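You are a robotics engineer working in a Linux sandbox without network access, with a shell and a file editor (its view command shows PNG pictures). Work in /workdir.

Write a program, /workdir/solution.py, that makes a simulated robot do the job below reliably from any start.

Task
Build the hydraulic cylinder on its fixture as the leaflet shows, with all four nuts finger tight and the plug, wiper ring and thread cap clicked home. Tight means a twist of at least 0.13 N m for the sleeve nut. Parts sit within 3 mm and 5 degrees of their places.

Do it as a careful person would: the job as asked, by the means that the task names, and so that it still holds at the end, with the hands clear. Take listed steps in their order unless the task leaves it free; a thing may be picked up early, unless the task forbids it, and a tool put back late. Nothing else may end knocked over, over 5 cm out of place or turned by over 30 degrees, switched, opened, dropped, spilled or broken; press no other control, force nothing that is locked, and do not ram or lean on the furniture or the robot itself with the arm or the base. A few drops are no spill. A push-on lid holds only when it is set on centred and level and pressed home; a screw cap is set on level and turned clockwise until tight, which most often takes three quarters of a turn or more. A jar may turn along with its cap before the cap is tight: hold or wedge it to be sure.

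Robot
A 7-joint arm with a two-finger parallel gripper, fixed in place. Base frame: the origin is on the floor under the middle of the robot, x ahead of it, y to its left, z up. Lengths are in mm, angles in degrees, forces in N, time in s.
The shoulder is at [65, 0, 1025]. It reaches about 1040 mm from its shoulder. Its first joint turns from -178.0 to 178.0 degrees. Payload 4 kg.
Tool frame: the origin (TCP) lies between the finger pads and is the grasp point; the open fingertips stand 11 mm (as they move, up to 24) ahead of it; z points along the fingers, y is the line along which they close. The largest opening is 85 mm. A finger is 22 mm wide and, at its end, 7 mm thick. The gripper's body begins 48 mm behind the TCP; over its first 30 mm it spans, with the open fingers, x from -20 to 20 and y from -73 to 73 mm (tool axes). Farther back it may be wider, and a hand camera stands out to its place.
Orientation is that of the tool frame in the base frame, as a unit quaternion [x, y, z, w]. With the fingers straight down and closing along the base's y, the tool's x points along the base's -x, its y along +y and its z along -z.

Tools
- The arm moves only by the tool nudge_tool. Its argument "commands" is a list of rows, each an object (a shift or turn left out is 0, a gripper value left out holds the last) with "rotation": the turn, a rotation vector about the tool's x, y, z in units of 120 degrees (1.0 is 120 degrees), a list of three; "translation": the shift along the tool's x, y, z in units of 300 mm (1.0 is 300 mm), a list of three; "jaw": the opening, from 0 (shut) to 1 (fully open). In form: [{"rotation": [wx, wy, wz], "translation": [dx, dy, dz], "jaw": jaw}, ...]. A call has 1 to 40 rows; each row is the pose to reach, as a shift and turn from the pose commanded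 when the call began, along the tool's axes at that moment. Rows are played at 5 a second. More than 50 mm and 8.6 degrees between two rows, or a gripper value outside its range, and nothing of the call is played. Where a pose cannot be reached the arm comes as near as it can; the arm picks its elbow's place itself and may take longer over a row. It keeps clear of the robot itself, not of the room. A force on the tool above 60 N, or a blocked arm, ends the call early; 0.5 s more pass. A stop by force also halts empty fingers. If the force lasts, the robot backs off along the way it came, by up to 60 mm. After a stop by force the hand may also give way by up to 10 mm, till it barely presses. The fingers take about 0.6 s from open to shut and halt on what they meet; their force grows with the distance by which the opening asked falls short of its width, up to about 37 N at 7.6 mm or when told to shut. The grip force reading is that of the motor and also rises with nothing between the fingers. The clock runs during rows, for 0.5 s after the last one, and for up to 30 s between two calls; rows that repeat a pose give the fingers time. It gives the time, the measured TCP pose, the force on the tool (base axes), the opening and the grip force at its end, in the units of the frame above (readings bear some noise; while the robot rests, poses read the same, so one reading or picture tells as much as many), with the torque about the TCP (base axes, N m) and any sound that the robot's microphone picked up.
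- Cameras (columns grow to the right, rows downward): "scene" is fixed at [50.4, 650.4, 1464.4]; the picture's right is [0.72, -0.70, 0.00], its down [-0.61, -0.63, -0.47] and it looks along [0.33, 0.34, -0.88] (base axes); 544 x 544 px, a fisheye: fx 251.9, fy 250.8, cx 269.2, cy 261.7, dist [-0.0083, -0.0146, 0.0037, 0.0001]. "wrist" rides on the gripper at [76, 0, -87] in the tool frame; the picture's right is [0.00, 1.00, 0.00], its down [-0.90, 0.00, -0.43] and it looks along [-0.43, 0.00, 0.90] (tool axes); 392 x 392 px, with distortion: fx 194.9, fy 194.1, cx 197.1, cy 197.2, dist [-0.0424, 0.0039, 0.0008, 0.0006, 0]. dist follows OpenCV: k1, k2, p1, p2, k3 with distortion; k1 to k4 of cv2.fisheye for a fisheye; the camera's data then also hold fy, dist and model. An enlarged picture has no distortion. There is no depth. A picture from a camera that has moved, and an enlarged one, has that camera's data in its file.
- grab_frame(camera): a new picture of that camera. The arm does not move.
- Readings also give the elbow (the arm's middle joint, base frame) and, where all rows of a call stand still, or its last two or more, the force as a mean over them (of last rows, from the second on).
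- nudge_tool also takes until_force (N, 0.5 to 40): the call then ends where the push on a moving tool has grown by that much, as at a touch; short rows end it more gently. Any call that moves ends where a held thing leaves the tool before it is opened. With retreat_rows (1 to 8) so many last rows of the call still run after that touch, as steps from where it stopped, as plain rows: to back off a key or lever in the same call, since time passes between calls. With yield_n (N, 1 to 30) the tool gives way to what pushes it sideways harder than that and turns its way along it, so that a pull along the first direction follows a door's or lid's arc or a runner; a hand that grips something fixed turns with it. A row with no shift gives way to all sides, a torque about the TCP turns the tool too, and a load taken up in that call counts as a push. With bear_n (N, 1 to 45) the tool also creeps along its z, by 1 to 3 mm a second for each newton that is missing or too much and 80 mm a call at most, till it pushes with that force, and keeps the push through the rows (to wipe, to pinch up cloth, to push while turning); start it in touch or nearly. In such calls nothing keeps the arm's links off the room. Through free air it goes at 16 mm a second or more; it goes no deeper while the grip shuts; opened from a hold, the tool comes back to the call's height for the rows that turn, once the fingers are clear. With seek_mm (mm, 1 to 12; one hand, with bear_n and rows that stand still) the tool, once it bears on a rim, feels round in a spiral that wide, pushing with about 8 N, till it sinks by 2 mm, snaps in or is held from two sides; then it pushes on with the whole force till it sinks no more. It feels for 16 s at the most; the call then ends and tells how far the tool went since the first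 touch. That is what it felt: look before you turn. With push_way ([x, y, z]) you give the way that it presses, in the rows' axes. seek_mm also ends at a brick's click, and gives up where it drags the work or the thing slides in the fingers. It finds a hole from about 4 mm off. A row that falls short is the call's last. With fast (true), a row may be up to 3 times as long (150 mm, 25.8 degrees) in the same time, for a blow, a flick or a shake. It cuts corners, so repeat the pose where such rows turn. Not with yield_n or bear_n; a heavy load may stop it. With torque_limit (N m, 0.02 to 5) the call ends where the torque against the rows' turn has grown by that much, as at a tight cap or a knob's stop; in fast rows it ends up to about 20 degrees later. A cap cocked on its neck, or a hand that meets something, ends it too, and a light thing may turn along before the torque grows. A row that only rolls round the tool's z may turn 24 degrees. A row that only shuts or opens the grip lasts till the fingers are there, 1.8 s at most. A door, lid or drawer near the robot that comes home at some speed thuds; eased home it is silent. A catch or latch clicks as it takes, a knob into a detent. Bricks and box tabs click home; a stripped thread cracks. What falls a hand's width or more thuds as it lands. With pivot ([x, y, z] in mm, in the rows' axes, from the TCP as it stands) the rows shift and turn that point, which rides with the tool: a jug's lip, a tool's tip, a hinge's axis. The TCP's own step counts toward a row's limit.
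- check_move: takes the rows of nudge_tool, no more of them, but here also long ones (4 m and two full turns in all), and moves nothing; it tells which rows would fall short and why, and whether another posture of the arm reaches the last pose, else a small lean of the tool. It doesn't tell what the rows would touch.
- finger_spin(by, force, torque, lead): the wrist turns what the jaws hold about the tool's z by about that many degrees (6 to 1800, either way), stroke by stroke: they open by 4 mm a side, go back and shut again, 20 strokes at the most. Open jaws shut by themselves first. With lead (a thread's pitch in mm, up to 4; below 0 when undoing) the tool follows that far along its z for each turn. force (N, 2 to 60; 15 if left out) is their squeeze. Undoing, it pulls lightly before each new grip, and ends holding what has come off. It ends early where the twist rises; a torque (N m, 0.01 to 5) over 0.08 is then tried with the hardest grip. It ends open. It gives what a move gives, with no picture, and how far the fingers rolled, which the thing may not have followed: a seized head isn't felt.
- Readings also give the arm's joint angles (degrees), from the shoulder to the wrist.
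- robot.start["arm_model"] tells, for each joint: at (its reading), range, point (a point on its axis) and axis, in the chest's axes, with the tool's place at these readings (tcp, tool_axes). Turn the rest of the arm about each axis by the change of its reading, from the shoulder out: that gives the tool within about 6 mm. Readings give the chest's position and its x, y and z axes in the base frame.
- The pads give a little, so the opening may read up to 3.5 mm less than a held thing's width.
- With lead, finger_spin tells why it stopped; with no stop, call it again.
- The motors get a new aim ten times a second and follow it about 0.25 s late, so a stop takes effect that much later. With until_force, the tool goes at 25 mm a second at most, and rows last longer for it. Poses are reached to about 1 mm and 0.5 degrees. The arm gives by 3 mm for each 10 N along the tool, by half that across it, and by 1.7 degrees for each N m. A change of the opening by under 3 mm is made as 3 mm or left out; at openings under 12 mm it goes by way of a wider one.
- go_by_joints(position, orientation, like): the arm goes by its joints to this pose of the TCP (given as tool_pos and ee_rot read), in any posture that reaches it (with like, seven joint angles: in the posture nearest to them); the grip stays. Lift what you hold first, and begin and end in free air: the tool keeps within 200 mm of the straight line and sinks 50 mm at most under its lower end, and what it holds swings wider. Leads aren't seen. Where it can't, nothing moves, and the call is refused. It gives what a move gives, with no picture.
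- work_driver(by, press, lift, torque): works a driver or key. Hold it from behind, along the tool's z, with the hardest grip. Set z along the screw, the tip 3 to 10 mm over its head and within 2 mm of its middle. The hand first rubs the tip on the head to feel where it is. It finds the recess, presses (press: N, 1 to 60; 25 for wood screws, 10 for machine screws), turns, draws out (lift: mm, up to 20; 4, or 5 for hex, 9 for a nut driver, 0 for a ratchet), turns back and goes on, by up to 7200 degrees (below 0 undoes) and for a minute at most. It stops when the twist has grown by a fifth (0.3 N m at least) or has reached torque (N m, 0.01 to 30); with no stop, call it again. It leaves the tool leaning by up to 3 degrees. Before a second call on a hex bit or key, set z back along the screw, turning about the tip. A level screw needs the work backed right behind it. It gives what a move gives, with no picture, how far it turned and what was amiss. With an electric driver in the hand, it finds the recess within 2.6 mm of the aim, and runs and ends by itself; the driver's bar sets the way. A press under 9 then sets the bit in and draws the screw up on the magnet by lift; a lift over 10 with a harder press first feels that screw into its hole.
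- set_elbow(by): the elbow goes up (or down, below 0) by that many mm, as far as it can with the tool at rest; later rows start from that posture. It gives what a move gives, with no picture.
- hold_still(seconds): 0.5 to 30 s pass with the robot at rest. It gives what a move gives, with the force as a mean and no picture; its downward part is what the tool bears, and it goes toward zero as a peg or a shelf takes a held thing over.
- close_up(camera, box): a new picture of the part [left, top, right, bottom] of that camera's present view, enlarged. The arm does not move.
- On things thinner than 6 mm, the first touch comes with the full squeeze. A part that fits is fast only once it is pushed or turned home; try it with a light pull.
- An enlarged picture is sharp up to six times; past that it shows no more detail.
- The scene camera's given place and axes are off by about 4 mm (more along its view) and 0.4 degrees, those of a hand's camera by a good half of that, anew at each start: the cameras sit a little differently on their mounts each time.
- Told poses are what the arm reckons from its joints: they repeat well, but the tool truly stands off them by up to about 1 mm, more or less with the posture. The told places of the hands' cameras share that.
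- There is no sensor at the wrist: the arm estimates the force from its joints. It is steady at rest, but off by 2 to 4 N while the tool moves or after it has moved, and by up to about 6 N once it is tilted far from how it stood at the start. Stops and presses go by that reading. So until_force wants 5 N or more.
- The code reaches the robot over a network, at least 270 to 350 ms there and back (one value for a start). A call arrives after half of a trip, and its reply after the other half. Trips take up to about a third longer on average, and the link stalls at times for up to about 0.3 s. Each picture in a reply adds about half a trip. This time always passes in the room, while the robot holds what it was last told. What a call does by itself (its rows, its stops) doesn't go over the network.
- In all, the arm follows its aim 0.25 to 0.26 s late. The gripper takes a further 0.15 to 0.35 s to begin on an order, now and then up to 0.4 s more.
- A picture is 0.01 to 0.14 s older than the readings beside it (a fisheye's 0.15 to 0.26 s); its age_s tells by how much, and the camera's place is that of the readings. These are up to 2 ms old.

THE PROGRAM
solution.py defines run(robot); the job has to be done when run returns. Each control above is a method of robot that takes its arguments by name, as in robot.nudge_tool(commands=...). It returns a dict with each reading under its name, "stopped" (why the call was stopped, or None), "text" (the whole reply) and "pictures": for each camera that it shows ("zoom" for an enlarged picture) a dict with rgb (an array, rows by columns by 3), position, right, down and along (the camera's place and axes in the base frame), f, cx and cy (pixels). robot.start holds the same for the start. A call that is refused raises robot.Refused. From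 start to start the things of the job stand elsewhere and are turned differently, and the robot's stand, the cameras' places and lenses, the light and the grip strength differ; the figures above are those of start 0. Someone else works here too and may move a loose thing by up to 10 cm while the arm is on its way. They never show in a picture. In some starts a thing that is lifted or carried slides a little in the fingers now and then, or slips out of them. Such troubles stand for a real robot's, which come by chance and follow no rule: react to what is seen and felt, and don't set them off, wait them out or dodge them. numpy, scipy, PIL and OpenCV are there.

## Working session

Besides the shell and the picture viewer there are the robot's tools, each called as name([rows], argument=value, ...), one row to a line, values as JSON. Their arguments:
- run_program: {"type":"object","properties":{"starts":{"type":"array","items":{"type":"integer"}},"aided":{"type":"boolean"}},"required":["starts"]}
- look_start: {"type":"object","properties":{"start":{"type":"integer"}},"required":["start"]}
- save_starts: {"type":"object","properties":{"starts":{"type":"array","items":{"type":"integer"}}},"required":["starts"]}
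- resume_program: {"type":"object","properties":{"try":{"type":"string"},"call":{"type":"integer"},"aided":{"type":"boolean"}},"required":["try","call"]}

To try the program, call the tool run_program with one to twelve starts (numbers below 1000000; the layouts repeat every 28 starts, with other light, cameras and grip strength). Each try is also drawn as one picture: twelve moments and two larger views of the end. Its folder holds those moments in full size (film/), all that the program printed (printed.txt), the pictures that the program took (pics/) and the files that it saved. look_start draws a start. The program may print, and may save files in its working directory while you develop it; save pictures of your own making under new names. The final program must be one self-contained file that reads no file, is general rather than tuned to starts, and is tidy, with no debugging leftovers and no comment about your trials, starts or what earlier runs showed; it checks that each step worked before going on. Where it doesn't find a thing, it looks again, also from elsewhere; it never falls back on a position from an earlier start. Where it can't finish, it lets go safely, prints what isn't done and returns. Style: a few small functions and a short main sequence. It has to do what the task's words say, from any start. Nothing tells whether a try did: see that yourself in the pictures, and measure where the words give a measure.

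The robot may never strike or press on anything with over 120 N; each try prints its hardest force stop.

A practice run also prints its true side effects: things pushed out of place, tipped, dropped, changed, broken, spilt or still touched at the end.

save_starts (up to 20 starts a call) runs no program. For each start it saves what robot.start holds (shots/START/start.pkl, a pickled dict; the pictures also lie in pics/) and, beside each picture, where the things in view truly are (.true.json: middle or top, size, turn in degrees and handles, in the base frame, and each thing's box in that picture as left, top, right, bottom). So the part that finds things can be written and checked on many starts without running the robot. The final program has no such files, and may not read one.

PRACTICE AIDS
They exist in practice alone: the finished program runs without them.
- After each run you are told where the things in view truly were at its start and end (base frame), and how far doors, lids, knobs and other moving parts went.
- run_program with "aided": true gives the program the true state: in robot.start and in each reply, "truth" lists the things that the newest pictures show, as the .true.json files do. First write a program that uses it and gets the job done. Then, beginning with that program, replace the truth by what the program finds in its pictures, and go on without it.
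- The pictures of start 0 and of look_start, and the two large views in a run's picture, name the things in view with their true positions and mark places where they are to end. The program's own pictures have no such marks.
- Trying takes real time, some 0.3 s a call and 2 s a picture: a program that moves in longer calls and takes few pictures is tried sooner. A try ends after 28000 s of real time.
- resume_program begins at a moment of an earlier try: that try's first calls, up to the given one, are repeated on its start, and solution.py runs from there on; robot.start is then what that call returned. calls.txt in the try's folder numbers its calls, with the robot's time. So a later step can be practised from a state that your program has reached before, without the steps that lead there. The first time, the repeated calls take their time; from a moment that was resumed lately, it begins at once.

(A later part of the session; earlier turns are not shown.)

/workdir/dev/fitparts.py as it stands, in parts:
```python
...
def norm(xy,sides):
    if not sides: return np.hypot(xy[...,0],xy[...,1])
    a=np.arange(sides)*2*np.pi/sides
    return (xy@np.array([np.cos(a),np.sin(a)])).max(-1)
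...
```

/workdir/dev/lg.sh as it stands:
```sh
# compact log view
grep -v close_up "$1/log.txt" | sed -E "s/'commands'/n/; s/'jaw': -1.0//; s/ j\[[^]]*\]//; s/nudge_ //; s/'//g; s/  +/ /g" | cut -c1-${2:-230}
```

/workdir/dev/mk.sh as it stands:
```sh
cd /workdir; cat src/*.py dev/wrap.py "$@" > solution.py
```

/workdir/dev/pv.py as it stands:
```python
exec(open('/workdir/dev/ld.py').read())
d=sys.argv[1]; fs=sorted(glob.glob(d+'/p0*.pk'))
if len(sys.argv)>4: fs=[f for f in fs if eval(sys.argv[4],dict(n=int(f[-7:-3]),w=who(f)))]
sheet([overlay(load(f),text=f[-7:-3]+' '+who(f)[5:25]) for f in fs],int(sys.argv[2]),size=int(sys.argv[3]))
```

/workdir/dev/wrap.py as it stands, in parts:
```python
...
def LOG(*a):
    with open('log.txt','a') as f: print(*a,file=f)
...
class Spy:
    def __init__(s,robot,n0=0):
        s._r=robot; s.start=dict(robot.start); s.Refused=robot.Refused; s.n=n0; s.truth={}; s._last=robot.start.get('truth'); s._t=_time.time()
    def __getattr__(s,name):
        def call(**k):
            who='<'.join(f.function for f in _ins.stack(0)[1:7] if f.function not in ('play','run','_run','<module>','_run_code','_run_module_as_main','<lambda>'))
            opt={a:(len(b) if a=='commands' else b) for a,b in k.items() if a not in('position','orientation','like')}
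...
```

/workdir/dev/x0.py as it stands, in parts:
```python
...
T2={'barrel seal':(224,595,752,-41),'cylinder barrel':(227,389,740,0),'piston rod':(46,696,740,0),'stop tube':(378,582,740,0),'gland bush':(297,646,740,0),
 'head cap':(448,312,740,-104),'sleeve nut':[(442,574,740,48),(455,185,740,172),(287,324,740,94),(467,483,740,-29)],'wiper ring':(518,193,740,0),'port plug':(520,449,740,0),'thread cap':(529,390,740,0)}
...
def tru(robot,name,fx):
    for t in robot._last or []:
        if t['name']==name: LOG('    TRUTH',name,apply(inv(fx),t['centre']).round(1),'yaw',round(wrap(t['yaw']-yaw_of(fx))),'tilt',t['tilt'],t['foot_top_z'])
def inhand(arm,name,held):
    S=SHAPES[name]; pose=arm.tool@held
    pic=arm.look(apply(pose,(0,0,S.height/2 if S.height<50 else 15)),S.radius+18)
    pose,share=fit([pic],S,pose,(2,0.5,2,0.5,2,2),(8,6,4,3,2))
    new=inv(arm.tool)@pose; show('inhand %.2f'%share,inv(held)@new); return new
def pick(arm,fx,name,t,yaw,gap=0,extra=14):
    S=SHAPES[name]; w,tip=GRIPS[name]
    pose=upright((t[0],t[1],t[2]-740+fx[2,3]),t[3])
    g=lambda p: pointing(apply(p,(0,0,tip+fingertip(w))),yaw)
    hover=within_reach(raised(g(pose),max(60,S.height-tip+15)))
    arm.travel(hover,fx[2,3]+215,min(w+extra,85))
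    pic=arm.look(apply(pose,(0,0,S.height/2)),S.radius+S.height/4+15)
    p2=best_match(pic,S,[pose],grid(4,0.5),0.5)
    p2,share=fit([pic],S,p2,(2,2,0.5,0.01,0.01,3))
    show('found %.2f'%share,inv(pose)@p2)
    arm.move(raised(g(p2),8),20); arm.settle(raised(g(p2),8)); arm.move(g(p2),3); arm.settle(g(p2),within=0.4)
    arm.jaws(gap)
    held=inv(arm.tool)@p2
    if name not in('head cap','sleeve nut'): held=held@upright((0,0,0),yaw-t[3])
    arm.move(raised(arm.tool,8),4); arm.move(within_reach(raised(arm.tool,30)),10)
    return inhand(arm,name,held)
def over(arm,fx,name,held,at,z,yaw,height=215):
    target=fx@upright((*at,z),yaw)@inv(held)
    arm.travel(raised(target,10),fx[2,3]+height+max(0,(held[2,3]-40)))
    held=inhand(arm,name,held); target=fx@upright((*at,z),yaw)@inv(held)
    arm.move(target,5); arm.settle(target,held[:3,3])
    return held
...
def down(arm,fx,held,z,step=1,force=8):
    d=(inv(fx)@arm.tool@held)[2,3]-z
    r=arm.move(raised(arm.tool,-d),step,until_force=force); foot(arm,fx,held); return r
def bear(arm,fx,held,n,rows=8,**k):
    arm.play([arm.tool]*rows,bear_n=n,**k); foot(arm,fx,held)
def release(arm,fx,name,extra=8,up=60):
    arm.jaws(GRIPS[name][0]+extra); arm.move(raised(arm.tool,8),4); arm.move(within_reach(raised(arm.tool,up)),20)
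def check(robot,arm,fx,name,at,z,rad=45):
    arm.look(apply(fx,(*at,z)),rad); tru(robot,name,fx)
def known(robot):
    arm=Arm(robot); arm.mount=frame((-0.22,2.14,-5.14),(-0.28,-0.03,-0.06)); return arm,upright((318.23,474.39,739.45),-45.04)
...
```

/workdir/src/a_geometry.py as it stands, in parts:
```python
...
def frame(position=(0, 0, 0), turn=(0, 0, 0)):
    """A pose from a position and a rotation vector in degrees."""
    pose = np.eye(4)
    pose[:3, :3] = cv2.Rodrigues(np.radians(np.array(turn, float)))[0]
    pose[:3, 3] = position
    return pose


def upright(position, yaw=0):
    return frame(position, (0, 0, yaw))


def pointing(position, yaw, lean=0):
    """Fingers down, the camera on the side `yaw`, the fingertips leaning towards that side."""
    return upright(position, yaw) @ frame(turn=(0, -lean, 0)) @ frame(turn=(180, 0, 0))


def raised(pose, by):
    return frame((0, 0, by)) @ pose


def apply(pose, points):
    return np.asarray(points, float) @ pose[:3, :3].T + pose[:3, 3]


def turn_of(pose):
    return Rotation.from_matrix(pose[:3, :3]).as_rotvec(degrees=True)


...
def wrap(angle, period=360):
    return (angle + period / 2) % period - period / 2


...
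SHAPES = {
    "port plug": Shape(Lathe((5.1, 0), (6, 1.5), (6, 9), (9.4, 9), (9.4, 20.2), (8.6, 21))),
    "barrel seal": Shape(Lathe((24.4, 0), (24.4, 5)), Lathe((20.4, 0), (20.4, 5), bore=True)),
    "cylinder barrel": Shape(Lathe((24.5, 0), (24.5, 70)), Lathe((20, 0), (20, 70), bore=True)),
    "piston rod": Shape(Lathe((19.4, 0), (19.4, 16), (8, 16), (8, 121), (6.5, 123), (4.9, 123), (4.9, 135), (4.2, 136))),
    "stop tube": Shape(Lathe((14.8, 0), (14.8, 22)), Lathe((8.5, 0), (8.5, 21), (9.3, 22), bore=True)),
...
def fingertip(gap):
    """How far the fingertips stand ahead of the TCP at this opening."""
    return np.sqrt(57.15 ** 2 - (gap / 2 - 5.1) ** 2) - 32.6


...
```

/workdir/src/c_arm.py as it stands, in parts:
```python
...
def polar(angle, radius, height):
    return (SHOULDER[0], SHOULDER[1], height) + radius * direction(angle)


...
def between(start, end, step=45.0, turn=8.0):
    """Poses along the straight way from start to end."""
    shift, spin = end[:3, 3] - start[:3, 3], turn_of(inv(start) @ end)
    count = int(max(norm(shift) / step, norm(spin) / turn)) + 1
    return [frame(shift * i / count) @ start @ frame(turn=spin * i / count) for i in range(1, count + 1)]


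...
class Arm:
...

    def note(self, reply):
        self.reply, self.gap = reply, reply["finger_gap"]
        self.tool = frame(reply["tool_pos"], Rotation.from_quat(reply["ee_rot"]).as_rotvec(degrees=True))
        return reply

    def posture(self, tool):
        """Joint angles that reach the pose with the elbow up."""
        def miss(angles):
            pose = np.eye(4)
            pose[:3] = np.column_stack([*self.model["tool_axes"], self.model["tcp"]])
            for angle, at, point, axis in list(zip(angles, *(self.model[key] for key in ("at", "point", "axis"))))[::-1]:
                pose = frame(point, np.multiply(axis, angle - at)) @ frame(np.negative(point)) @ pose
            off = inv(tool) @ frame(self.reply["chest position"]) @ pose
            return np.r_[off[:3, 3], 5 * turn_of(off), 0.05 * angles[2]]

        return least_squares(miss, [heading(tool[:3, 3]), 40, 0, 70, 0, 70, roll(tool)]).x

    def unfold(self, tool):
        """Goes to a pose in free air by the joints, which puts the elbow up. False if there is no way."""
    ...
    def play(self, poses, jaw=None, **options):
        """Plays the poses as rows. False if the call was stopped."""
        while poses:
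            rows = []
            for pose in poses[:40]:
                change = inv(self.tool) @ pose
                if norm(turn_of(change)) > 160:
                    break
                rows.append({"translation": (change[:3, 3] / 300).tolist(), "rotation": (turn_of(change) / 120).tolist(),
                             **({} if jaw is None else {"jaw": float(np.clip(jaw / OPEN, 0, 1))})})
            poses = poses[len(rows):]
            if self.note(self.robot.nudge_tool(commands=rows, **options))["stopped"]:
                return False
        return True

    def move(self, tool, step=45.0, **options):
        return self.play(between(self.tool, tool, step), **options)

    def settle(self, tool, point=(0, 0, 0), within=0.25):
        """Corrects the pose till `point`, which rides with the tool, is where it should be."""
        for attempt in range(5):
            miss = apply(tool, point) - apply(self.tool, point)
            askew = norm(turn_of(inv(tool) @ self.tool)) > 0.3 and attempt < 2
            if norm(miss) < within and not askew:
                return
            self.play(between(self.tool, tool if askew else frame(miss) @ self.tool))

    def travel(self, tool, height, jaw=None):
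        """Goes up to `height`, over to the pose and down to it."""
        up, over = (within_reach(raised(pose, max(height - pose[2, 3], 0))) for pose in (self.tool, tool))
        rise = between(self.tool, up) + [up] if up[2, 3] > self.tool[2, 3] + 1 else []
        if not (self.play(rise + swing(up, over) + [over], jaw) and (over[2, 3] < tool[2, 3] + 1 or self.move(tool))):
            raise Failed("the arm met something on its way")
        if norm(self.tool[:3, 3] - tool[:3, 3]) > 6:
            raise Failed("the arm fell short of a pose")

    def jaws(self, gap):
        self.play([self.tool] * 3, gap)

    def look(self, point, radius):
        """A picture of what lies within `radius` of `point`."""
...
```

View /workdir/v/a.png

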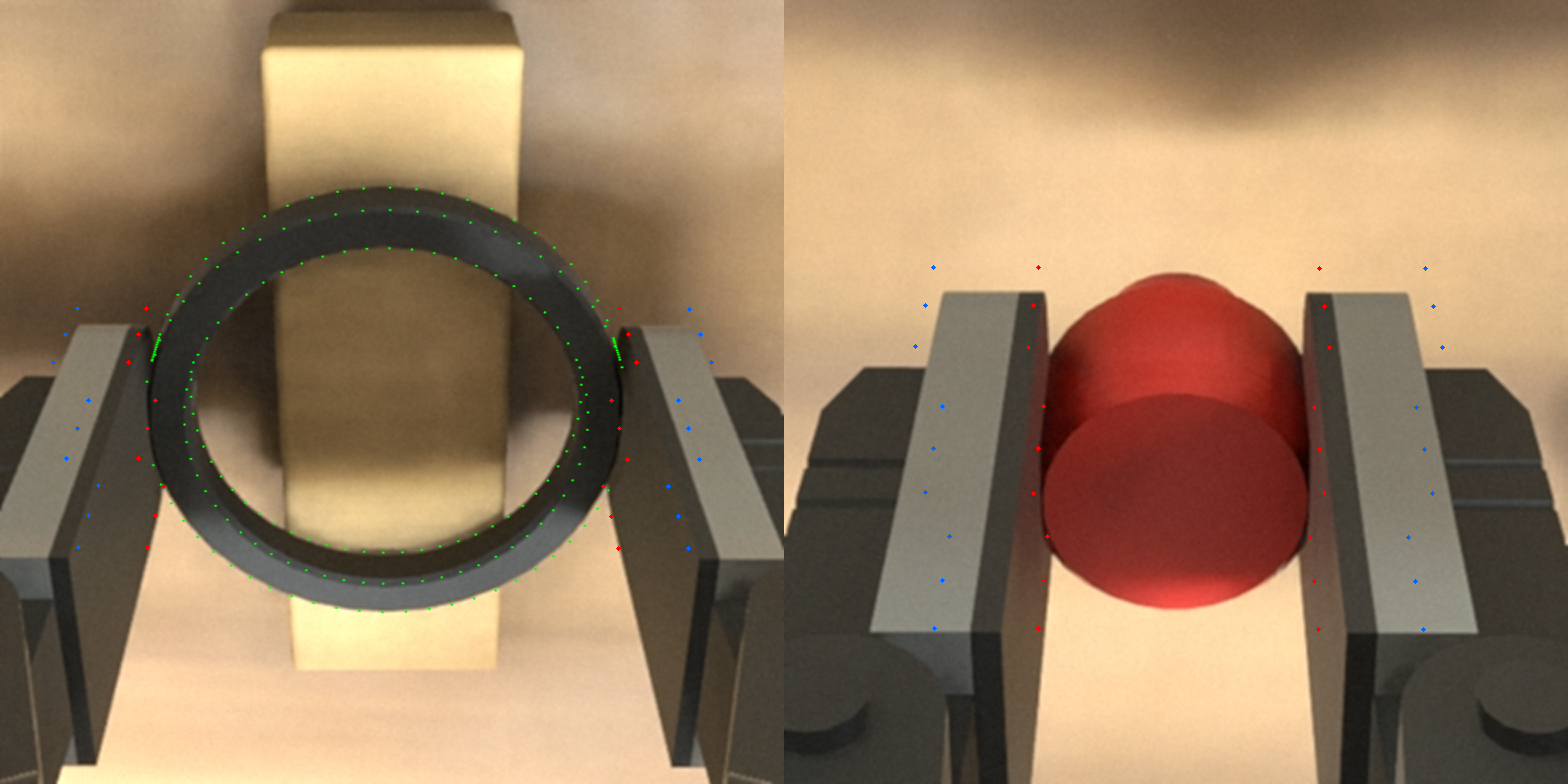

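```bash
cd /workdir; python3 - <<'E'
s=open('src/c_arm.py').read()
a=s.index('    def note('); b=s.index('    def posture')
s=s[:a]+'''    def note(self, reply, aim=None):
        """Takes the readings. The commanded pose isn't told, so `aim` follows the measured one gently."""
        self.reply, self.gap = reply, reply["finger_gap"]
        self.tool = self.aim = frame(reply["tool_pos"], Rotation.from_quat(reply["ee_rot"]).as_rotvec(degrees=True))
        if aim is not None and not reply["stopped"]:
            miss = inv(aim) @ self.tool
            if norm(miss[:3, 3]) < 1.6 and norm(turn_of(miss)) < 1.5:
                self.aim = aim @ frame(0.25 * miss[:3, 3], 0.25 * turn_of(miss))
        return reply

'''+s[b:]
s=s.replace("change = inv(self.tool) @ pose","change = inv(self.aim) @ pose")
s=s.replace("""            poses = poses[len(rows):]
            if self.note(self.robot.nudge_tool(commands=rows, **options))["stopped"]:
                return False
""","""            if self.note(self.robot.nudge_tool(commands=rows, **options), poses[len(rows) - 1])["stopped"]:
                return False
            poses = poses[len(rows):]
""")
s=s.replace("between(self.tool, tool, step)","between(self.aim, tool, step)")
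a=s.index('    def settle'); b=s.index('    def travel')
s=s[:a]+s[b:]
s=s.replace("for pose in (self.tool, tool))","for pose in (self.aim, tool))").replace("between(self.tool, up) + [up] if up[2, 3] > self.tool[2, 3]","between(self.aim, up) + [up] if up[2, 3] > self.aim[2, 3]")
s=s.replace("[self.tool] * 3","[self.aim] * 3")
open('src/c_arm.py','w').write(s)
s=open('dev/x0.py').read()
s=s.replace(" arm.settle(raised(g(p2),8));","").replace("; arm.settle(g(p2),within=0.4)","").replace("; arm.settle(target,held[:3,3])","")
s=s.replace("raised(arm.tool,","raised(arm.aim,").replace("[arm.tool]*rows","[arm.aim]*rows")
open('dev/x0.py','w').write(s)
E
cat > dev/e11.py <<'E'
def _run(robot):
    arm,fx=known(robot)
    arm.unfold(pointing(polar(60,540,950),60))
    # fingertip on the spigot
    g=pointing(apply(fx,(0,0,44+24.4+4)),45); arm.travel(g,950,8)
    for i in range(9): arm.move(raised(arm.aim,-1)); LOG('   tip',(arm.tool[2,3]-fx[2,3]-44).round(2),arm.reply['wrist_force'][2])
    arm.move(raised(arm.aim,20))
    n='barrel seal'; S=SHAPES[n]
    p=upright((223.2,595.6,751.5),49)
    for gap in (47,43):
        g=pointing(apply(p,(0,0,-5+fingertip(46))),49)
        arm.travel(raised(g,15),950 if gap==47 else 0,60); arm.move(g,3)
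        arm.jaws(gap); arm.move(raised(arm.aim,15),5); arm.look(p[:3,3]+(0,0,15),40); tru(robot,n,fx)
        arm.move(g,3); arm.jaws(60); arm.look(p[:3,3],40); tru(robot,n,fx)
    arm.move(raised(g,25))
    g=pointing(apply(p,(0,20.8,0.5+24.4)),49)
    arm.travel(raised(g,15),0,16); arm.move(g,3); arm.look(p[:3,3],40)
    arm.jaws(0); arm.look(p[:3,3],40); arm.move(raised(arm.aim,15),5); arm.look(p[:3,3]+(0,0,15),40); tru(robot,n,fx)
    held=inhand(arm,n,inv(g)@p)
    held=over(arm,fx,n,held,(0,0),146,90)
    down(arm,fx,held,52,5); check(robot,arm,fx,n,(0,0),50)
    down(arm,fx,held,42,0.7); check(robot,arm,fx,n,(0,0),44)
    arm.jaws(16); check(robot,arm,fx,n,(0,0),40)
    arm.move(raised(arm.aim,60),10); check(robot,arm,fx,n,(0,0),40)
E
sh dev/mk.sh dev/x0.py dev/e11.py
```

```text
(no output)
```

run_program(starts=[2], aided=true)

```text
start 2: the program ran to its end; ended at 82 s after 51 calls; force stops 0; side effects: none; picture: runs/014_start2/film.png
truly, at the start (base frame, mm): barrel seal middle [224.0, 595.0, 754.0], turned -41.0 degrees; cylinder barrel middle [227.0, 389.0, 775.0], turned -119.0 degrees; piston rod middle [46.0, 696.0, 808.0], turned -25.0 degrees; stop tube middle [378.0, 582.0, 751.0], turned 92.0 degrees; gland bush middle [297.0, 646.0, 749.0], turned -123.0 degrees; head cap middle [448.0, 312.0, 754.0], turned -104.0 degrees; sleeve nut middle [442.0, 574.0, 750.0], turned 48.0 degrees; sleeve nut middle [455.0, 185.0, 750.0], turned 172.0 degrees; sleeve nut middle [287.0, 324.0, 750.0], turned 94.0 degrees; sleeve nut middle [467.0, 483.0, 750.0], turned -29.0 degrees; wiper ring middle [518.0, 193.0, 745.0], turned 52.0 degrees; port plug middle [520.0, 449.0, 750.0], turned -17.0 degrees; thread cap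 middle [529.0, 390.0, 749.0], turned -17.0 degrees; seal rest middle [224.0, 595.0, 746.0], turned -41.0 degrees
truly, at the end (base frame, mm): barrel seal middle [318.0, 475.0, 785.0], turned -47.0 degrees; cylinder barrel middle [227.0, 389.0, 775.0], turned -119.0 degrees; piston rod middle [46.0, 696.0, 808.0], turned -25.0 degrees; stop tube middle [378.0, 582.0, 751.0], turned 92.0 degrees; gland bush middle [297.0, 646.0, 749.0], turned -123.0 degrees; head cap middle [448.0, 312.0, 754.0], turned -104.0 degrees; sleeve nut middle [442.0, 574.0, 750.0], turned 48.0 degrees; sleeve nut middle [455.0, 185.0, 750.0], turned 172.0 degrees; sleeve nut middle [287.0, 324.0, 750.0], turned 94.0 degrees; sleeve nut middle [467.0, 483.0, 750.0], turned -29.0 degrees; wiper ring middle [518.0, 193.0, 745.0], turned 52.0 degrees; port plug middle [520.0, 449.0, 750.0], turned -17.0 degrees; seal rest middle [224.0, 597.0, 746.0], turned -41.0 degrees; cylinder leaflet middle [513.0, 688.0, 873.0], turned -43.0 degrees
```

```bash
cd /workdir; grep ' tip' runs/014_start2/log.txt | tr -s ' \n' ' '; sh dev/lg.sh runs/014_start2 190 | tail -n +22; python3 dev/pv.py runs/014_start2 5 280
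```

```text
 tip 27.45 -1.8 tip 26.75 -1.1 tip 25.55 -1.0 tip 24.85 -0.5 tip 24.85 1.2 tip 24.85 3.0 tip 24.85 4.7 tip 24.85 6.3 tip 24.85 8.0 13 22.2 move {n: 1, d: [0.0, 0.0, -20.0], } p[318.0, 474.0, 822.2] yaw45.2 z[ 0. -0.1] F[-0.1, -1.7, -2.5] T[0.18, -0.06, 0.03] g8.8/0.0 
14 25.7 travel {n: 9, d: [19.3, -152.7, -128.1], jaw: 60.0} p[224.8, 596.1, 950.9] yaw48.7 z[0.3 0.1] F[-0.3, -0.2, -1.8] T[0.0, 0.02, -0.09] g60.5/0.1 
15 28.1 move<travel {n: 4, d: [-2.3, -1.3, 167.7], } p[221.9, 596.2, 784.1] yaw49.2 z[0.1 0. ] F[-0.2, 0.0, -2.1] T[-0.01, -0.17, -0.06] g60.5/0.0 
16 30.1 move {n: 6, d: [0.4, 1.4, 15.9], } p[223.5, 595.4, 767.3] yaw49.2 z[-0.4 0.1] F[-2.1, -0.8, -1.1] T[0.09, -0.3, 0.12] g60.5/0.1 
17 32.7 jaws {n: 3, d: [0.0, -0.0, 0.0], jaw: 47.0} p[223.6, 595.4, 767.2] yaw48.7 z[-0.4 0.1] F[-1.3, -0.3, -1.5] T[-0.01, -0.13, 0.15] g47.5/0.4 [mean force: [-1.4, -0.4, -1.33]]
18 34.3 move {n: 4, d: [-0.0, -0.0, -15.0], } p[223.5, 595.3, 782.5] yaw48.7 z[-0.3 0.1] F[0.2, -0.4, -1.3] T[0.02, -0.03, -0.18] g47.5/0.9 
 TRUTH barrel seal [-151.9 18.5 30.5] yaw 4 tilt 0 [767.0, 772.0]
20 36.7 move {n: 5, d: [0.0, -0.2, 14.5], } p[223.0, 594.9, 767.3] yaw49.0 z[-0.1 -0.2] F[0.7, -1.1, -0.8] T[0.15, 0.14, 0.07] g47.5/0.7 
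21 38.4 jaws {n: 3, d: [0.0, 0.0, 0.0], jaw: 60.0} p[223.0, 595.0, 767.6] yaw49.0 z[0. 0.] F[0.7, -1.1, -0.8] T[0.15, 0.14, 0.07] g60.5/0.1 [mean force: [0.61, -1.06, -0.8]]
 TRUTH barrel seal [-152.6 17.8 14.5] yaw 5 tilt 0 [752.0, 757.0]
23 40.1 travel {n: 2, d: [0.3, -0.1, -15.3], jaw: 60.0} p[222.9, 595.5, 783.1] yaw49.0 z[0. 0.] F[-0.8, 0.6, -2.1] T[-0.09, -0.12, -0.18] g60.5/0.1 
24 42.0 move {n: 5, d: [0.1, 0.0, 15.0], } p[223.2, 596.0, 767.4] yaw49.0 z[-0.1 -0.2] F[-1.1, 0.9, -0.7] T[-0.16, -0.28, 0.17] g60.5/0.1 
25 43.8 jaws {n: 3, d: [0.0, 0.0, -0.0], jaw: 43.0} p[223.2, 596.2, 767.9] yaw49.0 z[-0.1 -0.2] F[-1.3, 1.0, -0.6] T[-0.17, -0.3, 0.17] g43.9/1.0 [mean force: [-1.2, 0.92, -0.54]]
26 45.4 move {n: 4, d: [-0.0, 0.0, -15.0], } p[223.0, 596.3, 783.2] yaw49.0 z[0. 0.] F[1.1, -0.8, 0.7] T[0.09, 0.09, -0.08] g43.9/1.3 
 TRUTH barrel seal [-152.6 17.8 14.5] yaw 5 tilt 0 [752.0, 757.0]
28 47.8 move {n: 5, d: [-0.2, 0.3, 14.8], } p[222.9, 596.3, 778.3] yaw49.0 z[0.1 0.2] F[-3.1, -4.9, 16.8] T[-0.1, -0.29, -0.02] g44.5/3.8 
29 50.1 jaws {n: 3, d: [0.0, 0.0, 0.0], jaw: 60.0} p[223.1, 596.8, 778.1] yaw49.0 z[0.1 0.2] F[-0.9, 0.9, -1.1] T[-0.19, -0.19, 0.03] g60.5/0.0 [mean force: [-0.09, 0.84, -0.41]]
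 TRUTH barrel seal [-154. 19.3 14.5] yaw 5 tilt 0 [752.0, 757.0]
31 51.7 move {n: 1, d: [-0.4, 0.7, -14.9], } p[223.7, 594.8, 783.3] yaw49.0 z[-0. -0.3] F[-1.4, 0.9, -0.6] T[-0.15, -0.2, -0.08] g60.5/0.0 
32 53.4 travel {n: 2, d: [0.3, -21.7, -8.2], jaw: 16.0} p[207.6, 609.0, 791.5] yaw49.0 z[-0. 0.1] F[-0.4, -0.6, -1.6] T[0.04, -0.12, -0.03] g16.0/0.0 
33 55.5 move {n: 6, d: [0.0, -0.1, 15.0], } p[207.7, 609.1, 776.3] yaw49.0 z[-0. 0.1] F[-1.2, 0.2, -0.6] T[-0.02, -0.27, 0.08] g16.0/0.0 
35 57.8 jaws {n: 3, d: [0.0, 0.0, 0.0], jaw: 0.0} p[208.0, 609.3, 776.9] yaw49.0 z[-0. 0.1] F[-0.6, 0.8, 0.2] T[-0.08, -0.24, 0.01] g7.6/37.0 [mean force: [-0.89, 0.26, 0.1]]
37 60.0 move {n: 4, d: [0.0, -0.0, -15.0], } p[207.9, 609.4, 791.1] yaw49.0 z[-0. 0.1] F[-0.8, -0.2, -2.6] T[0.04, -0.2, -0.16] g7.6/36.7 
 TRUTH barrel seal [-151.9 18.5 30.5] yaw 2 tilt 5 [765.0, 775.0]
 inhand 0.70 [-1.12 -0.09 0.98] [-0.61 2.36 0.04]
40 63.9 travel<over {n: 10, d: [-27.7, 151.1, -163.2], } p[303.5, 488.9, 954.7] yaw45.0 z[1.1 2.1] F[0.0, 0.4, -2.2] T[-0.03, 0.06, 0.04] g7.6/36.7 
41 65.0 move<travel<over {n: 1, d: [-1.3, 0.4, 34.9], } p[303.5, 489.2, 920.3] yaw45.0 z[1.2 2.2] F[0.4, -0.9, -1.7] T[0.07, -0.11, -0.16] g7.6/37.0 
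 inhand 0.70 [-0.47 0.02 -0.75] [-0.55 0.43 0.01]
43 66.7 move<over {n: 2, d: [-0.1, 0.4, 9.2], } p[304.3, 488.3, 910.3] yaw45.0 z[1.3 2.6] F[-1.8, 0.9, -0.8] T[-0.19, -0.39, 0.01] g7.6/37.2 
44 71.4 move<down {n: 19, until_force: 8, d: [-4.6, 1.8, 93.7], } p[303.4, 489.5, 816.6] yaw45.0 z[1.3 2.6] F[-1.5, 0.8, 1.4] T[-0.14, -0.22, 0.1] g7.6/36.8 
 foot [-0.71 -0.19 52.1 ] [-0.18 -0.13 90.17]
 TRUTH barrel seal [ 0.1 1. 55.5] yaw -2 tilt 5 [790.0, 800.0]
46 75.8 move<down {n: 15, until_force: 8, d: [-0.5, 0.2, 10.1], } p[303.2, 489.2, 808.7] yaw45.0 z[1.3 2.5] F[-1.6, -1.9, 6.2] T[-0.08, -0.13, 0.2] g7.6/36.6 
 foot [-0.59 -0.58 44.24] [-0.3 -0.18 90.12]
 TRUTH barrel seal [ 0.1 1. 47.5] yaw -2 tilt 5 [782.0, 793.0]
48 78.6 jaws {n: 3, d: [0.0, -0.0, -0.0], jaw: 16.0} p[303.2, 489.1, 808.8] yaw45.0 z[1.4 2.7] F[-0.8, -0.9, 1.3] T[0.04, -0.1, 0.19] g16.4/0.1 [mean force: [-0.82, -0.73, 1.23]]
 TRUTH barrel seal [-0.6 0.3 45.5] yaw -2 tilt 1 [781.0, 788.0]
50 81.4 move {n: 7, d: [2.9, -0.9, -59.9], } p[303.6, 488.7, 865.8] yaw45.0 z[1.4 2.7] F[-1.8, -1.6, 0.9] T[0.14, -0.27, -0.15] g16.4/0.1 
 TRUTH barrel seal [-0.6 0.3 45.5] yaw -2 tilt 1 [781.0, 788.0]
```

View /workdir/v/a.png

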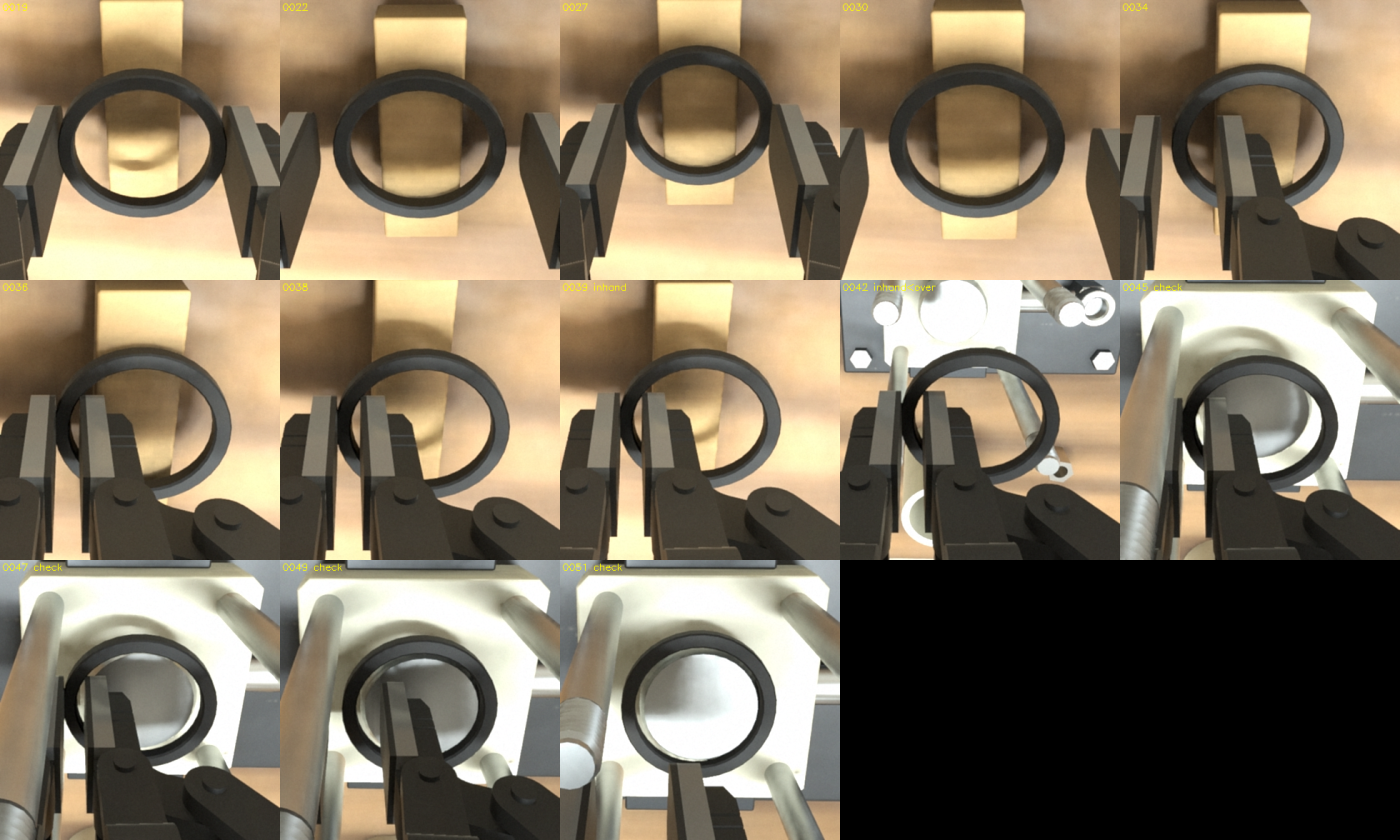

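```bash
cd /workdir; tail -3 runs/014_start2/calls.txt | cut -c1-150; cat > dev/e12.py <<'E'
def _run(robot):
    arm,fx=known(robot)
    n='barrel seal'
    g=pointing(apply(fx,(0,0,49+fingertip(42)+3)),45)
    arm.travel(raised(g,20),0,42); arm.move(g,5)
    for i in range(22):
        arm.move(raised(arm.aim,-1.5)); LOG('   tip',(arm.tool[2,3]-fx[2,3]-fingertip(42)).round(2),arm.reply['wrist_force'][2])
        if arm.reply['wrist_force'][2]>35: break
    check(robot,arm,fx,n,(0,0),40)
    arm.move(raised(arm.aim,40),10); check(robot,arm,fx,n,(0,0),40)
    n='cylinder barrel'
    held=pick(arm,fx,n,T2[n],45)
    held=over(arm,fx,n,held,(0,0),146,90)
    down(arm,fx,held,50,5); check(robot,arm,fx,n,(0,0),70,60)
    down(arm,fx,held,33,1); check(robot,arm,fx,n,(0,0),70,60)
    bear(arm,fx,held,20); check(robot,arm,fx,n,(0,0),70,60)
    arm.move(raised(arm.aim,5))
    release(arm,fx,n,up=80); check(robot,arm,fx,n,(0,0),100,60)
    n='piston rod'
    held=pick(arm,fx,n,T2[n],80)
    held=over(arm,fx,n,held,(0,0),146,90)
    down(arm,fx,held,112,5); check(robot,arm,fx,n,(0,0),110,45)
    if down(arm,fx,held,95,1): down(arm,fx,held,42,2)
    check(robot,arm,fx,n,(0,0),110,45)
    bear(arm,fx,held,20,20); check(robot,arm,fx,n,(0,0),110,45)
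E
sh dev/mk.sh dev/x0.py dev/e12.py
```

```text
49 79.0 s close_up
50 81.4 s nudge_tool
51 81.7 s close_up
```

resume_program(try="014_start2", call=50, aided=true)

```text
start 2: the program crashed; ended at 82 s after 0 calls; force stops 0; side effects: none; picture: runs/015_start2/film.png
truly, at the start (base frame, mm): barrel seal middle [224.0, 595.0, 754.0], turned -41.0 degrees; cylinder barrel middle [227.0, 389.0, 775.0], turned -119.0 degrees; piston rod middle [46.0, 696.0, 808.0], turned -25.0 degrees; stop tube middle [378.0, 582.0, 751.0], turned 92.0 degrees; gland bush middle [297.0, 646.0, 749.0], turned -123.0 degrees; head cap middle [448.0, 312.0, 754.0], turned -104.0 degrees; sleeve nut middle [442.0, 574.0, 750.0], turned 48.0 degrees; sleeve nut middle [455.0, 185.0, 750.0], turned 172.0 degrees; sleeve nut middle [287.0, 324.0, 750.0], turned 94.0 degrees; sleeve nut middle [467.0, 483.0, 750.0], turned -29.0 degrees; wiper ring middle [518.0, 193.0, 745.0], turned 52.0 degrees; port plug middle [520.0, 449.0, 750.0], turned -17.0 degrees; thread cap middle [529.0, 390.0, 749.0], turned -17.0 degrees; seal rest middle [224.0, 595.0, 746.0], turned -41.0 degrees
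truly, at the end (base frame, mm): barrel seal middle [318.0, 475.0, 785.0], turned -47.0 degrees; cylinder barrel middle [227.0, 389.0, 775.0], turned -119.0 degrees; piston rod middle [46.0, 696.0, 808.0], turned -25.0 degrees; stop tube middle [378.0, 582.0, 751.0], turned 92.0 degrees; gland bush middle [297.0, 646.0, 749.0], turned -123.0 degrees; head cap middle [448.0, 312.0, 754.0], turned -104.0 degrees; sleeve nut middle [442.0, 574.0, 750.0], turned 48.0 degrees; sleeve nut middle [455.0, 185.0, 750.0], turned 172.0 degrees; sleeve nut middle [287.0, 324.0, 750.0], turned 94.0 degrees; sleeve nut middle [467.0, 483.0, 750.0], turned -29.0 degrees; wiper ring middle [518.0, 193.0, 745.0], turned 52.0 degrees; port plug middle [520.0, 449.0, 750.0], turned -17.0 degrees; seal rest middle [224.0, 597.0, 746.0], turned -41.0 degrees; cylinder leaflet middle [513.0, 688.0, 873.0], turned -43.0 degrees
Traceback (most recent call last):
  File "solution.py", line 610, in run
    def run(robot): _run(Spy(robot))
                    ~~~~^^^^^^^^^^^^
  File "solution.py", line 612, in _run
    arm,fx=known(robot)
           ~~~~~^^^^^^^
  File "solution.py", line 609, in known
    arm=Arm(robot); arm.mount=frame((-0.22,2.14,-5.14),(-0.28,-0.03,-0.06)); return arm,upright((318.23,474.39,739.45),-45.04)
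  File "solution.py", line 561, in _init
    def _init(self,robot): _arm_init(self,robot); robot.arm=self
                           ~~~~~~~~~^^^^^^^^^^^^
  File "solution.py", line 371, in __init__
    self.lens = robot.start["pictures"]["wrist"]
                ~~~~~~~~~~~~~~~~~~~~~~~^^^^^^^^^
KeyError: 'wrist'
```

```bash
cd /workdir; python3 - <<'E'
s=open('dev/wrap.py').read()
s=s.replace("s._t=_time.time()\n","s._t=_time.time()\n        if 'wrist' not in (s.start.get('pictures') or {}):\n            s.start['pictures']=robot.grab_frame(camera='wrist')['pictures']; s.n=globals().get('N0',0)+1\n")
open('dev/wrap.py','w').write(s)
E
echo "N0=50" >> dev/e12.py; sh dev/mk.sh dev/x0.py dev/e12.py
```

```text
(no output)
```

resume_program(try="014_start2", call=50, aided=true)

```text
start 2: the program ran to its end; ended at 191 s after 72 calls; force stops 0; side effects: cy piston is still touched; picture: runs/016_start2/film.png
truly, at the start (base frame, mm): barrel seal middle [224.0, 595.0, 754.0], turned -41.0 degrees; cylinder barrel middle [227.0, 389.0, 775.0], turned -119.0 degrees; piston rod middle [46.0, 696.0, 808.0], turned -25.0 degrees; stop tube middle [378.0, 582.0, 751.0], turned 92.0 degrees; gland bush middle [297.0, 646.0, 749.0], turned -123.0 degrees; head cap middle [448.0, 312.0, 754.0], turned -104.0 degrees; sleeve nut middle [442.0, 574.0, 750.0], turned 48.0 degrees; sleeve nut middle [455.0, 185.0, 750.0], turned 172.0 degrees; sleeve nut middle [287.0, 324.0, 750.0], turned 94.0 degrees; sleeve nut middle [467.0, 483.0, 750.0], turned -29.0 degrees; wiper ring middle [518.0, 193.0, 745.0], turned 52.0 degrees; port plug middle [520.0, 449.0, 750.0], turned -17.0 degrees; thread cap middle [529.0, 390.0, 749.0], turned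 -17.0 degrees; seal rest middle [224.0, 595.0, 746.0], turned -41.0 degrees
truly, at the end (base frame, mm): barrel seal middle [318.0, 474.0, 775.0], turned -47.0 degrees; cylinder barrel middle [319.0, 474.0, 812.0], turned -120.0 degrees; piston rod middle [320.0, 476.0, 853.0], turned -60.0 degrees; stop tube middle [378.0, 582.0, 751.0], turned 92.0 degrees; gland bush middle [297.0, 646.0, 749.0], turned -123.0 degrees; head cap middle [448.0, 312.0, 754.0], turned -104.0 degrees; sleeve nut middle [442.0, 574.0, 750.0], turned 48.0 degrees; sleeve nut middle [455.0, 185.0, 750.0], turned 172.0 degrees; sleeve nut middle [287.0, 324.0, 750.0], turned 94.0 degrees; sleeve nut middle [467.0, 483.0, 750.0], turned -29.0 degrees; wiper ring middle [518.0, 193.0, 745.0], turned 52.0 degrees; port plug middle [520.0, 449.0, 750.0], turned -17.0 degrees; thread cap middle [529.0, 390.0, 749.0], turned -17.0 degrees; seal rest middle [224.0, 597.0, 746.0], turned -41.0 degrees; cylinder leaflet middle [513.0, 688.0, 873.0], turned -43.0 degrees
```

```bash
cd /workdir; R=runs/016_start2; grep ' tip' $R/log.txt | tr -s ' \n' ' '; grep heard $R/log.txt | cut -c1-20; sh dev/lg.sh $R 200 | grep -v -e ' tip' -e '-0.0, 1.5]' -e ' 0.0, 1.5]'; python3 dev/pv.py $R 5 280
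```

```text
 tip 50.36 -0.2 tip 49.46 -1.0 tip 47.86 -1.4 tip 47.76 0.3 tip 47.56 3.8 tip 47.46 5.7 tip 47.06 7.1 tip 46.66 8.6 tip 45.76 10.4 tip 45.76 12.7 tip 45.56 15.9 tip 45.46 17.6 tip 45.36 19.2 tip 45.06 22.4 tip 44.16 23.3 tip 43.96 26.1 tip 43.06 27.5 tip 36.96 21.6 tip 36.76 22.4 tip 36.76 24.2 tip 36.66 27.6 tip 36.56 29.3 52 83.7 travel {n: 2, d: [-1.6, 20.9, 31.6], jaw: 42.0} p[318.4, 474.5, 833.8] yaw44.7 z[-0.2 0.3] F[-1.3, 0.2, -1.6] T[-0.12, -0.29, 0.05] g42.5/0.1 
53 85.6 move {n: 5, d: [-0.1, 0.0, 20.0], } p[318.5, 474.4, 814.0] yaw44.8 z[-0.2 0.3] F[-0.6, 0.6, 0.2] T[-0.13, -0.2, 0.09] g42.5/0.0 
 TRUTH barrel seal [ 0.8 0.3 34.5] yaw -2 tilt 0 [772.0, 777.0]
77 111.7 move {n: 5, d: [0.2, -0.0, -40.0], } p[317.9, 474.1, 815.2] yaw44.7 z[-0.3 0. ] F[-1.8, -0.1, -1.5] T[-0.1, -0.42, -0.16] g39.6/0.1 stopped in row 5: the held thing left the tool; the command
 TRUTH barrel seal [ 0.8 0.3 34.5] yaw -2 tilt 0 [772.0, 777.0]
79 114.8 travel<pick {n: 9, d: [-124.9, -3.8, -138.9], jaw: 63.0} p[227.0, 388.4, 954.4] yaw45.2 z[-0.1 0.2] F[-1.9, -0.1, 0.2] T[0.01, -0.3, -0.21] g63.5/0.1 
80 116.1 move<travel<pick {n: 2, d: [0.1, -0.0, 85.8], } p[227.1, 389.0, 868.0] yaw45.0 z[-0.2 -0.1] F[1.2, -0.5, -0.4] T[0.09, 0.01, -0.06] g63.5/0.0 
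 found 0.80 [-0.21 0.33 -0.31] [-0. 0. -0.]
82 118.2 move<pick {n: 3, d: [0.1, -0.4, 52.2], } p[226.2, 389.4, 815.9] yaw45.2 z[-0.1 0.1] F[0.4, 1.3, 1.6] T[-0.18, -0.06, 0.11] g63.5/0.1 
83 119.6 move<pick {n: 3, d: [0.1, 0.1, 7.9], } p[227.0, 389.0, 808.3] yaw45.2 z[ 0.4 -0.1] F[0.8, -1.6, -0.2] T[0.15, 0.06, 0.07] g63.5/0.0 
84 121.4 jaws<pick {n: 3, d: [0.0, 0.0, 0.0], jaw: 0.0} p[226.8, 389.2, 808.3] yaw44.8 z[ 0.3 -0.1] F[0.2, -1.1, -1.7] T[0.08, 0.0, 0.03] g48.4/37.1 [mean force: [0.31, -1.11, -0.67]]
85 122.8 move<pick {n: 3, d: [0.0, 0.0, -8.0], } p[227.1, 389.4, 816.0] yaw44.8 z[ 0.3 -0. ] F[1.3, 0.1, -4.9] T[-0.09, 0.13, -0.08] g48.4/36.7 
86 124.5 move<pick {n: 4, d: [0.1, 0.1, -30.0], } p[227.0, 389.2, 846.6] yaw44.8 z[ 0.3 -0. ] F[-0.3, -1.7, -5.9] T[0.18, -0.05, -0.13] g48.4/36.5 
 inhand 0.86 [-0.31 -0.05 -0.45] [-0.05 0.14 0. ]
88 127.8 travel<over {n: 9, d: [125.1, 4.7, -137.5], } p[318.9, 474.1, 983.8] yaw44.8 z[ 0.3 -0. ] F[-1.3, -0.4, -4.7] T[-0.02, -0.27, -0.05] g48.4/37.8 
89 128.8 move<travel<over {n: 1, d: [-0.1, -0.2, 18.9], } p[318.6, 474.0, 965.7] yaw44.8 z[ 0.3 -0. ] F[-0.3, -0.7, -4.9] T[0.06, -0.08, -0.06] g48.4/36.3 
 inhand 0.68 [-0.44 0.05 0.09] [0.02 0.22 0. ]
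91 130.8 move<over {n: 3, d: [0.1, -0.1, 10.2], } p[318.8, 474.3, 955.1] yaw44.8 z[0.4 0.4] F[-0.5, -1.8, -4.5] T[0.21, -0.12, 0.01] g48.4/36.8 
92 135.7 move<down {n: 20, until_force: 8, d: [-0.9, -0.3, 96.1], } p[318.9, 474.2, 858.5] yaw44.8 z[0.4 0.4] F[-0.1, -0.6, -6.2] T[0.03, -0.1, 0.08] g48.4/36.9 
 foot [ 0.16 0.28 49.53] [ 0.31 0.11 90. ]
 TRUTH cylinder barrel [ 0.8 0.3 86.5] yaw -75 tilt 0 [790.0, 861.0]
94 140.8 move<down {n: 17, until_force: 8, d: [-0.2, -0.0, 16.5], } p[318.4, 474.0, 845.1] yaw44.8 z[0.5 0.2] F[1.7, -0.1, -3.6] T[-0.02, 0.14, 0.08] g48.4/36.6 stopped in row 17: the force on the too
 foot [ 0.2 -0.33 36.12] [7.e-02 1.e-02 9.e+01]
 TRUTH cylinder barrel [ 0.8 0.3 72.5] yaw -75 tilt 0 [777.0, 847.0]
96 143.7 bear {n: 8, bear_n: 20, d: [-0.0, -0.0, 0.0], } p[318.3, 474.2, 845.0] yaw44.9 z[0.7 0.5] F[-3.2, -8.4, 16.2] T[-0.09, 0.12, 0.13] g48.4/36.3 [mean force: [-2.65, -7.58, 13.81]]
 foot [-0.16 0.11 36.02] [ 0.4 -0.13 90.15]
 TRUTH cylinder barrel [ 0.8 0.3 72.5] yaw -75 tilt 0 [777.0, 847.0]
98 145.3 move {n: 1, d: [0.1, 0.0, -5.0], } p[318.3, 474.2, 845.0] yaw44.9 z[0.7 0.5] F[-2.1, -6.6, 9.6] T[-0.01, 0.12, 0.12] g48.4/36.9 
99 147.4 jaws<release {n: 3, d: [0.0, 0.0, 0.0], jaw: 57.0} p[318.5, 474.8, 845.0] yaw44.8 z[0.6 0.3] F[-0.2, 0.0, -0.1] T[-0.03, -0.16, 0.05] g57.2/0.0 [mean force: [0.28, -0.4, -1.02]]
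100 148.9 move<release {n: 3, d: [0.1, 0.0, -8.0], } p[318.4, 474.7, 845.6] yaw44.8 z[0.6 0.3] F[-0.7, -1.5, -1.0] T[0.12, -0.16, -0.21] g57.2/0.2 
101 150.7 move<release {n: 5, d: [0.9, 0.4, -80.0], } p[318.7, 475.1, 926.3] yaw44.8 z[0.6 0.3] F[-1.0, -0.8, -2.3] T[0.0, -0.19, -0.14] g57.2/0.1 
 TRUTH cylinder barrel [ 0.8 0.3 72.5] yaw -75 tilt 0 [777.0, 847.0]
103 154.6 travel<pick {n: 12, d: [-52.1, -333.3, -30.8], jaw: 30.0} p[46.2, 674.5, 954.1] yaw79.9 z[-0.2 -0.1] F[-1.0, -1.0, -0.7] T[0.12, -0.24, -0.05] g30.1/0.1 
104 155.7 move<travel<pick {n: 1, d: [11.1, -2.1, 34.4], } p[47.0, 686.1, 922.5] yaw79.8 z[-0.2 0. ] F[-0.4, -0.3, 0.9] T[0.01, -0.13, -0.05] g30.4/0.0 
 found 0.81 [-0.16 0.1 -0.32] [ 0. 0. -0.09]
106 157.7 move<pick {n: 3, d: [9.7, -2.8, 54.9], } p[45.6, 695.5, 864.5] yaw80.3 z[ 0.2 -0. ] F[-0.2, -1.7, 0.2] T[0.24, -0.09, 0.1] g30.1/0.1 
107 158.9 move<pick {n: 2, d: [0.6, 0.1, 4.9], } p[46.0, 696.6, 860.2] yaw79.8 z[0. 0.2] F[-1.0, -0.9, -0.7] T[0.15, -0.24, 0.06] g30.1/0.0 
108 161.0 jaws<pick {n: 3, d: [0.0, -0.0, 0.0], jaw: 0.0} p[46.0, 696.6, 860.3] yaw79.8 z[0.1 0.1] F[-1.0, -0.8, -0.7] T[0.18, -0.19, 0.06] g15.7/36.9 [mean force: [-1.04, -0.88, -0.69]]
109 162.4 move<pick {n: 3, d: [0.0, 0.0, -8.0], } p[45.9, 696.0, 867.4] yaw79.8 z[0. 0.2] F[-0.5, 1.5, -5.2] T[-0.31, -0.07, -0.17] g15.7/36.8 
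110 164.1 move<pick {n: 4, d: [-3.6, 0.7, -30.0], } p[45.9, 693.0, 899.1] yaw79.8 z[0. 0.2] F[-0.8, -0.1, -3.9] T[-0.03, -0.23, -0.14] g15.7/36.5 
 inhand 0.72 [-1.58 0.2 -4.59] [-0.21 -0.11 -0. ]
112 168.3 travel<over {n: 14, d: [-165.1, 308.4, -142.4], } p[320.9, 476.0, 1040.4] yaw44.9 z[-0.2 -0.3] F[0.2, -2.0, -6.1] T[0.26, -0.07, 0.04] g15.7/36.8 
113 169.4 move<travel<over {n: 1, d: [-0.1, 0.0, 19.0], } p[320.7, 476.2, 1021.9] yaw44.9 z[0. 0.3] F[-0.5, 0.6, -4.3] T[-0.1, -0.1, -0.04] g15.7/37.2 
 inhand 0.63 [0.29 0.06 1.59] [ 0.1 -0.21 0. ]
115 171.3 move<over {n: 3, d: [-0.0, -0.1, 11.8], } p[320.6, 476.2, 1009.1] yaw44.9 z[-0.3 -0.2] F[0.4, -0.5, -4.6] T[0.02, 0.07, 0.06] g15.7/36.9 
116 173.6 move<down {n: 7, until_force: 8, d: [0.2, 0.0, 33.5], } p[321.1, 476.5, 975.9] yaw44.9 z[-0.2 -0.2] F[1.1, -0.4, -2.9] T[0.0, 0.1, 0.15] g15.7/36.4 
 foot [9.0000e-02 9.7000e-01 1.1228e+02] [-6.000e-02 -3.000e-02 9.011e+01]
 TRUTH piston rod [1.000e-01 2.400e+00 1.845e+02] yaw -15 tilt 0 [856.0, 992.0]
118 178.6 move<down {n: 18, until_force: 8, d: [0.1, 0.0, 17.3], } p[320.2, 476.0, 958.9] yaw44.9 z[-0.3 -0.2] F[0.0, 0.3, -5.6] T[-0.3, 0.02, 0.18] g15.7/37.3 
 foot [-0.29 -0.25 95.29] [-1.100e-01 9.000e-02 9.011e+01]
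119 184.8 move<down {n: 27, until_force: 8, d: [0.3, 0.0, 53.3], } p[320.6, 476.2, 905.4] yaw44.9 z[-0.2 -0.2] F[-1.4, -0.9, -5.2] T[0.09, -0.18, 0.09] g15.7/37.2 
 foot [-0.05 0.4 41.78] [-6.000e-02 -3.000e-02 9.011e+01]
 TRUTH piston rod [ 0.8 1.7 114.5] yaw -15 tilt 2 [785.0, 922.0]
121 190.3 bear {n: 20, bear_n: 20, d: [0.0, -0.0, 0.0], } p[320.8, 477.5, 904.4] yaw44.9 z[ 0.1 -0.1] F[-2.8, -4.3, 18.1] T[-0.32, -0.03, 0.1] g15.7/36.9 [mean force: [-2.75, -3.73, 15.39]]
 foot [-0.55 2.15 40.77] [ 9.000e-02 -3.800e-01 9.011e+01]
 TRUTH piston rod [1.000e-01 2.400e+00 1.135e+02] yaw -15 tilt 2 [784.0, 922.0]
```

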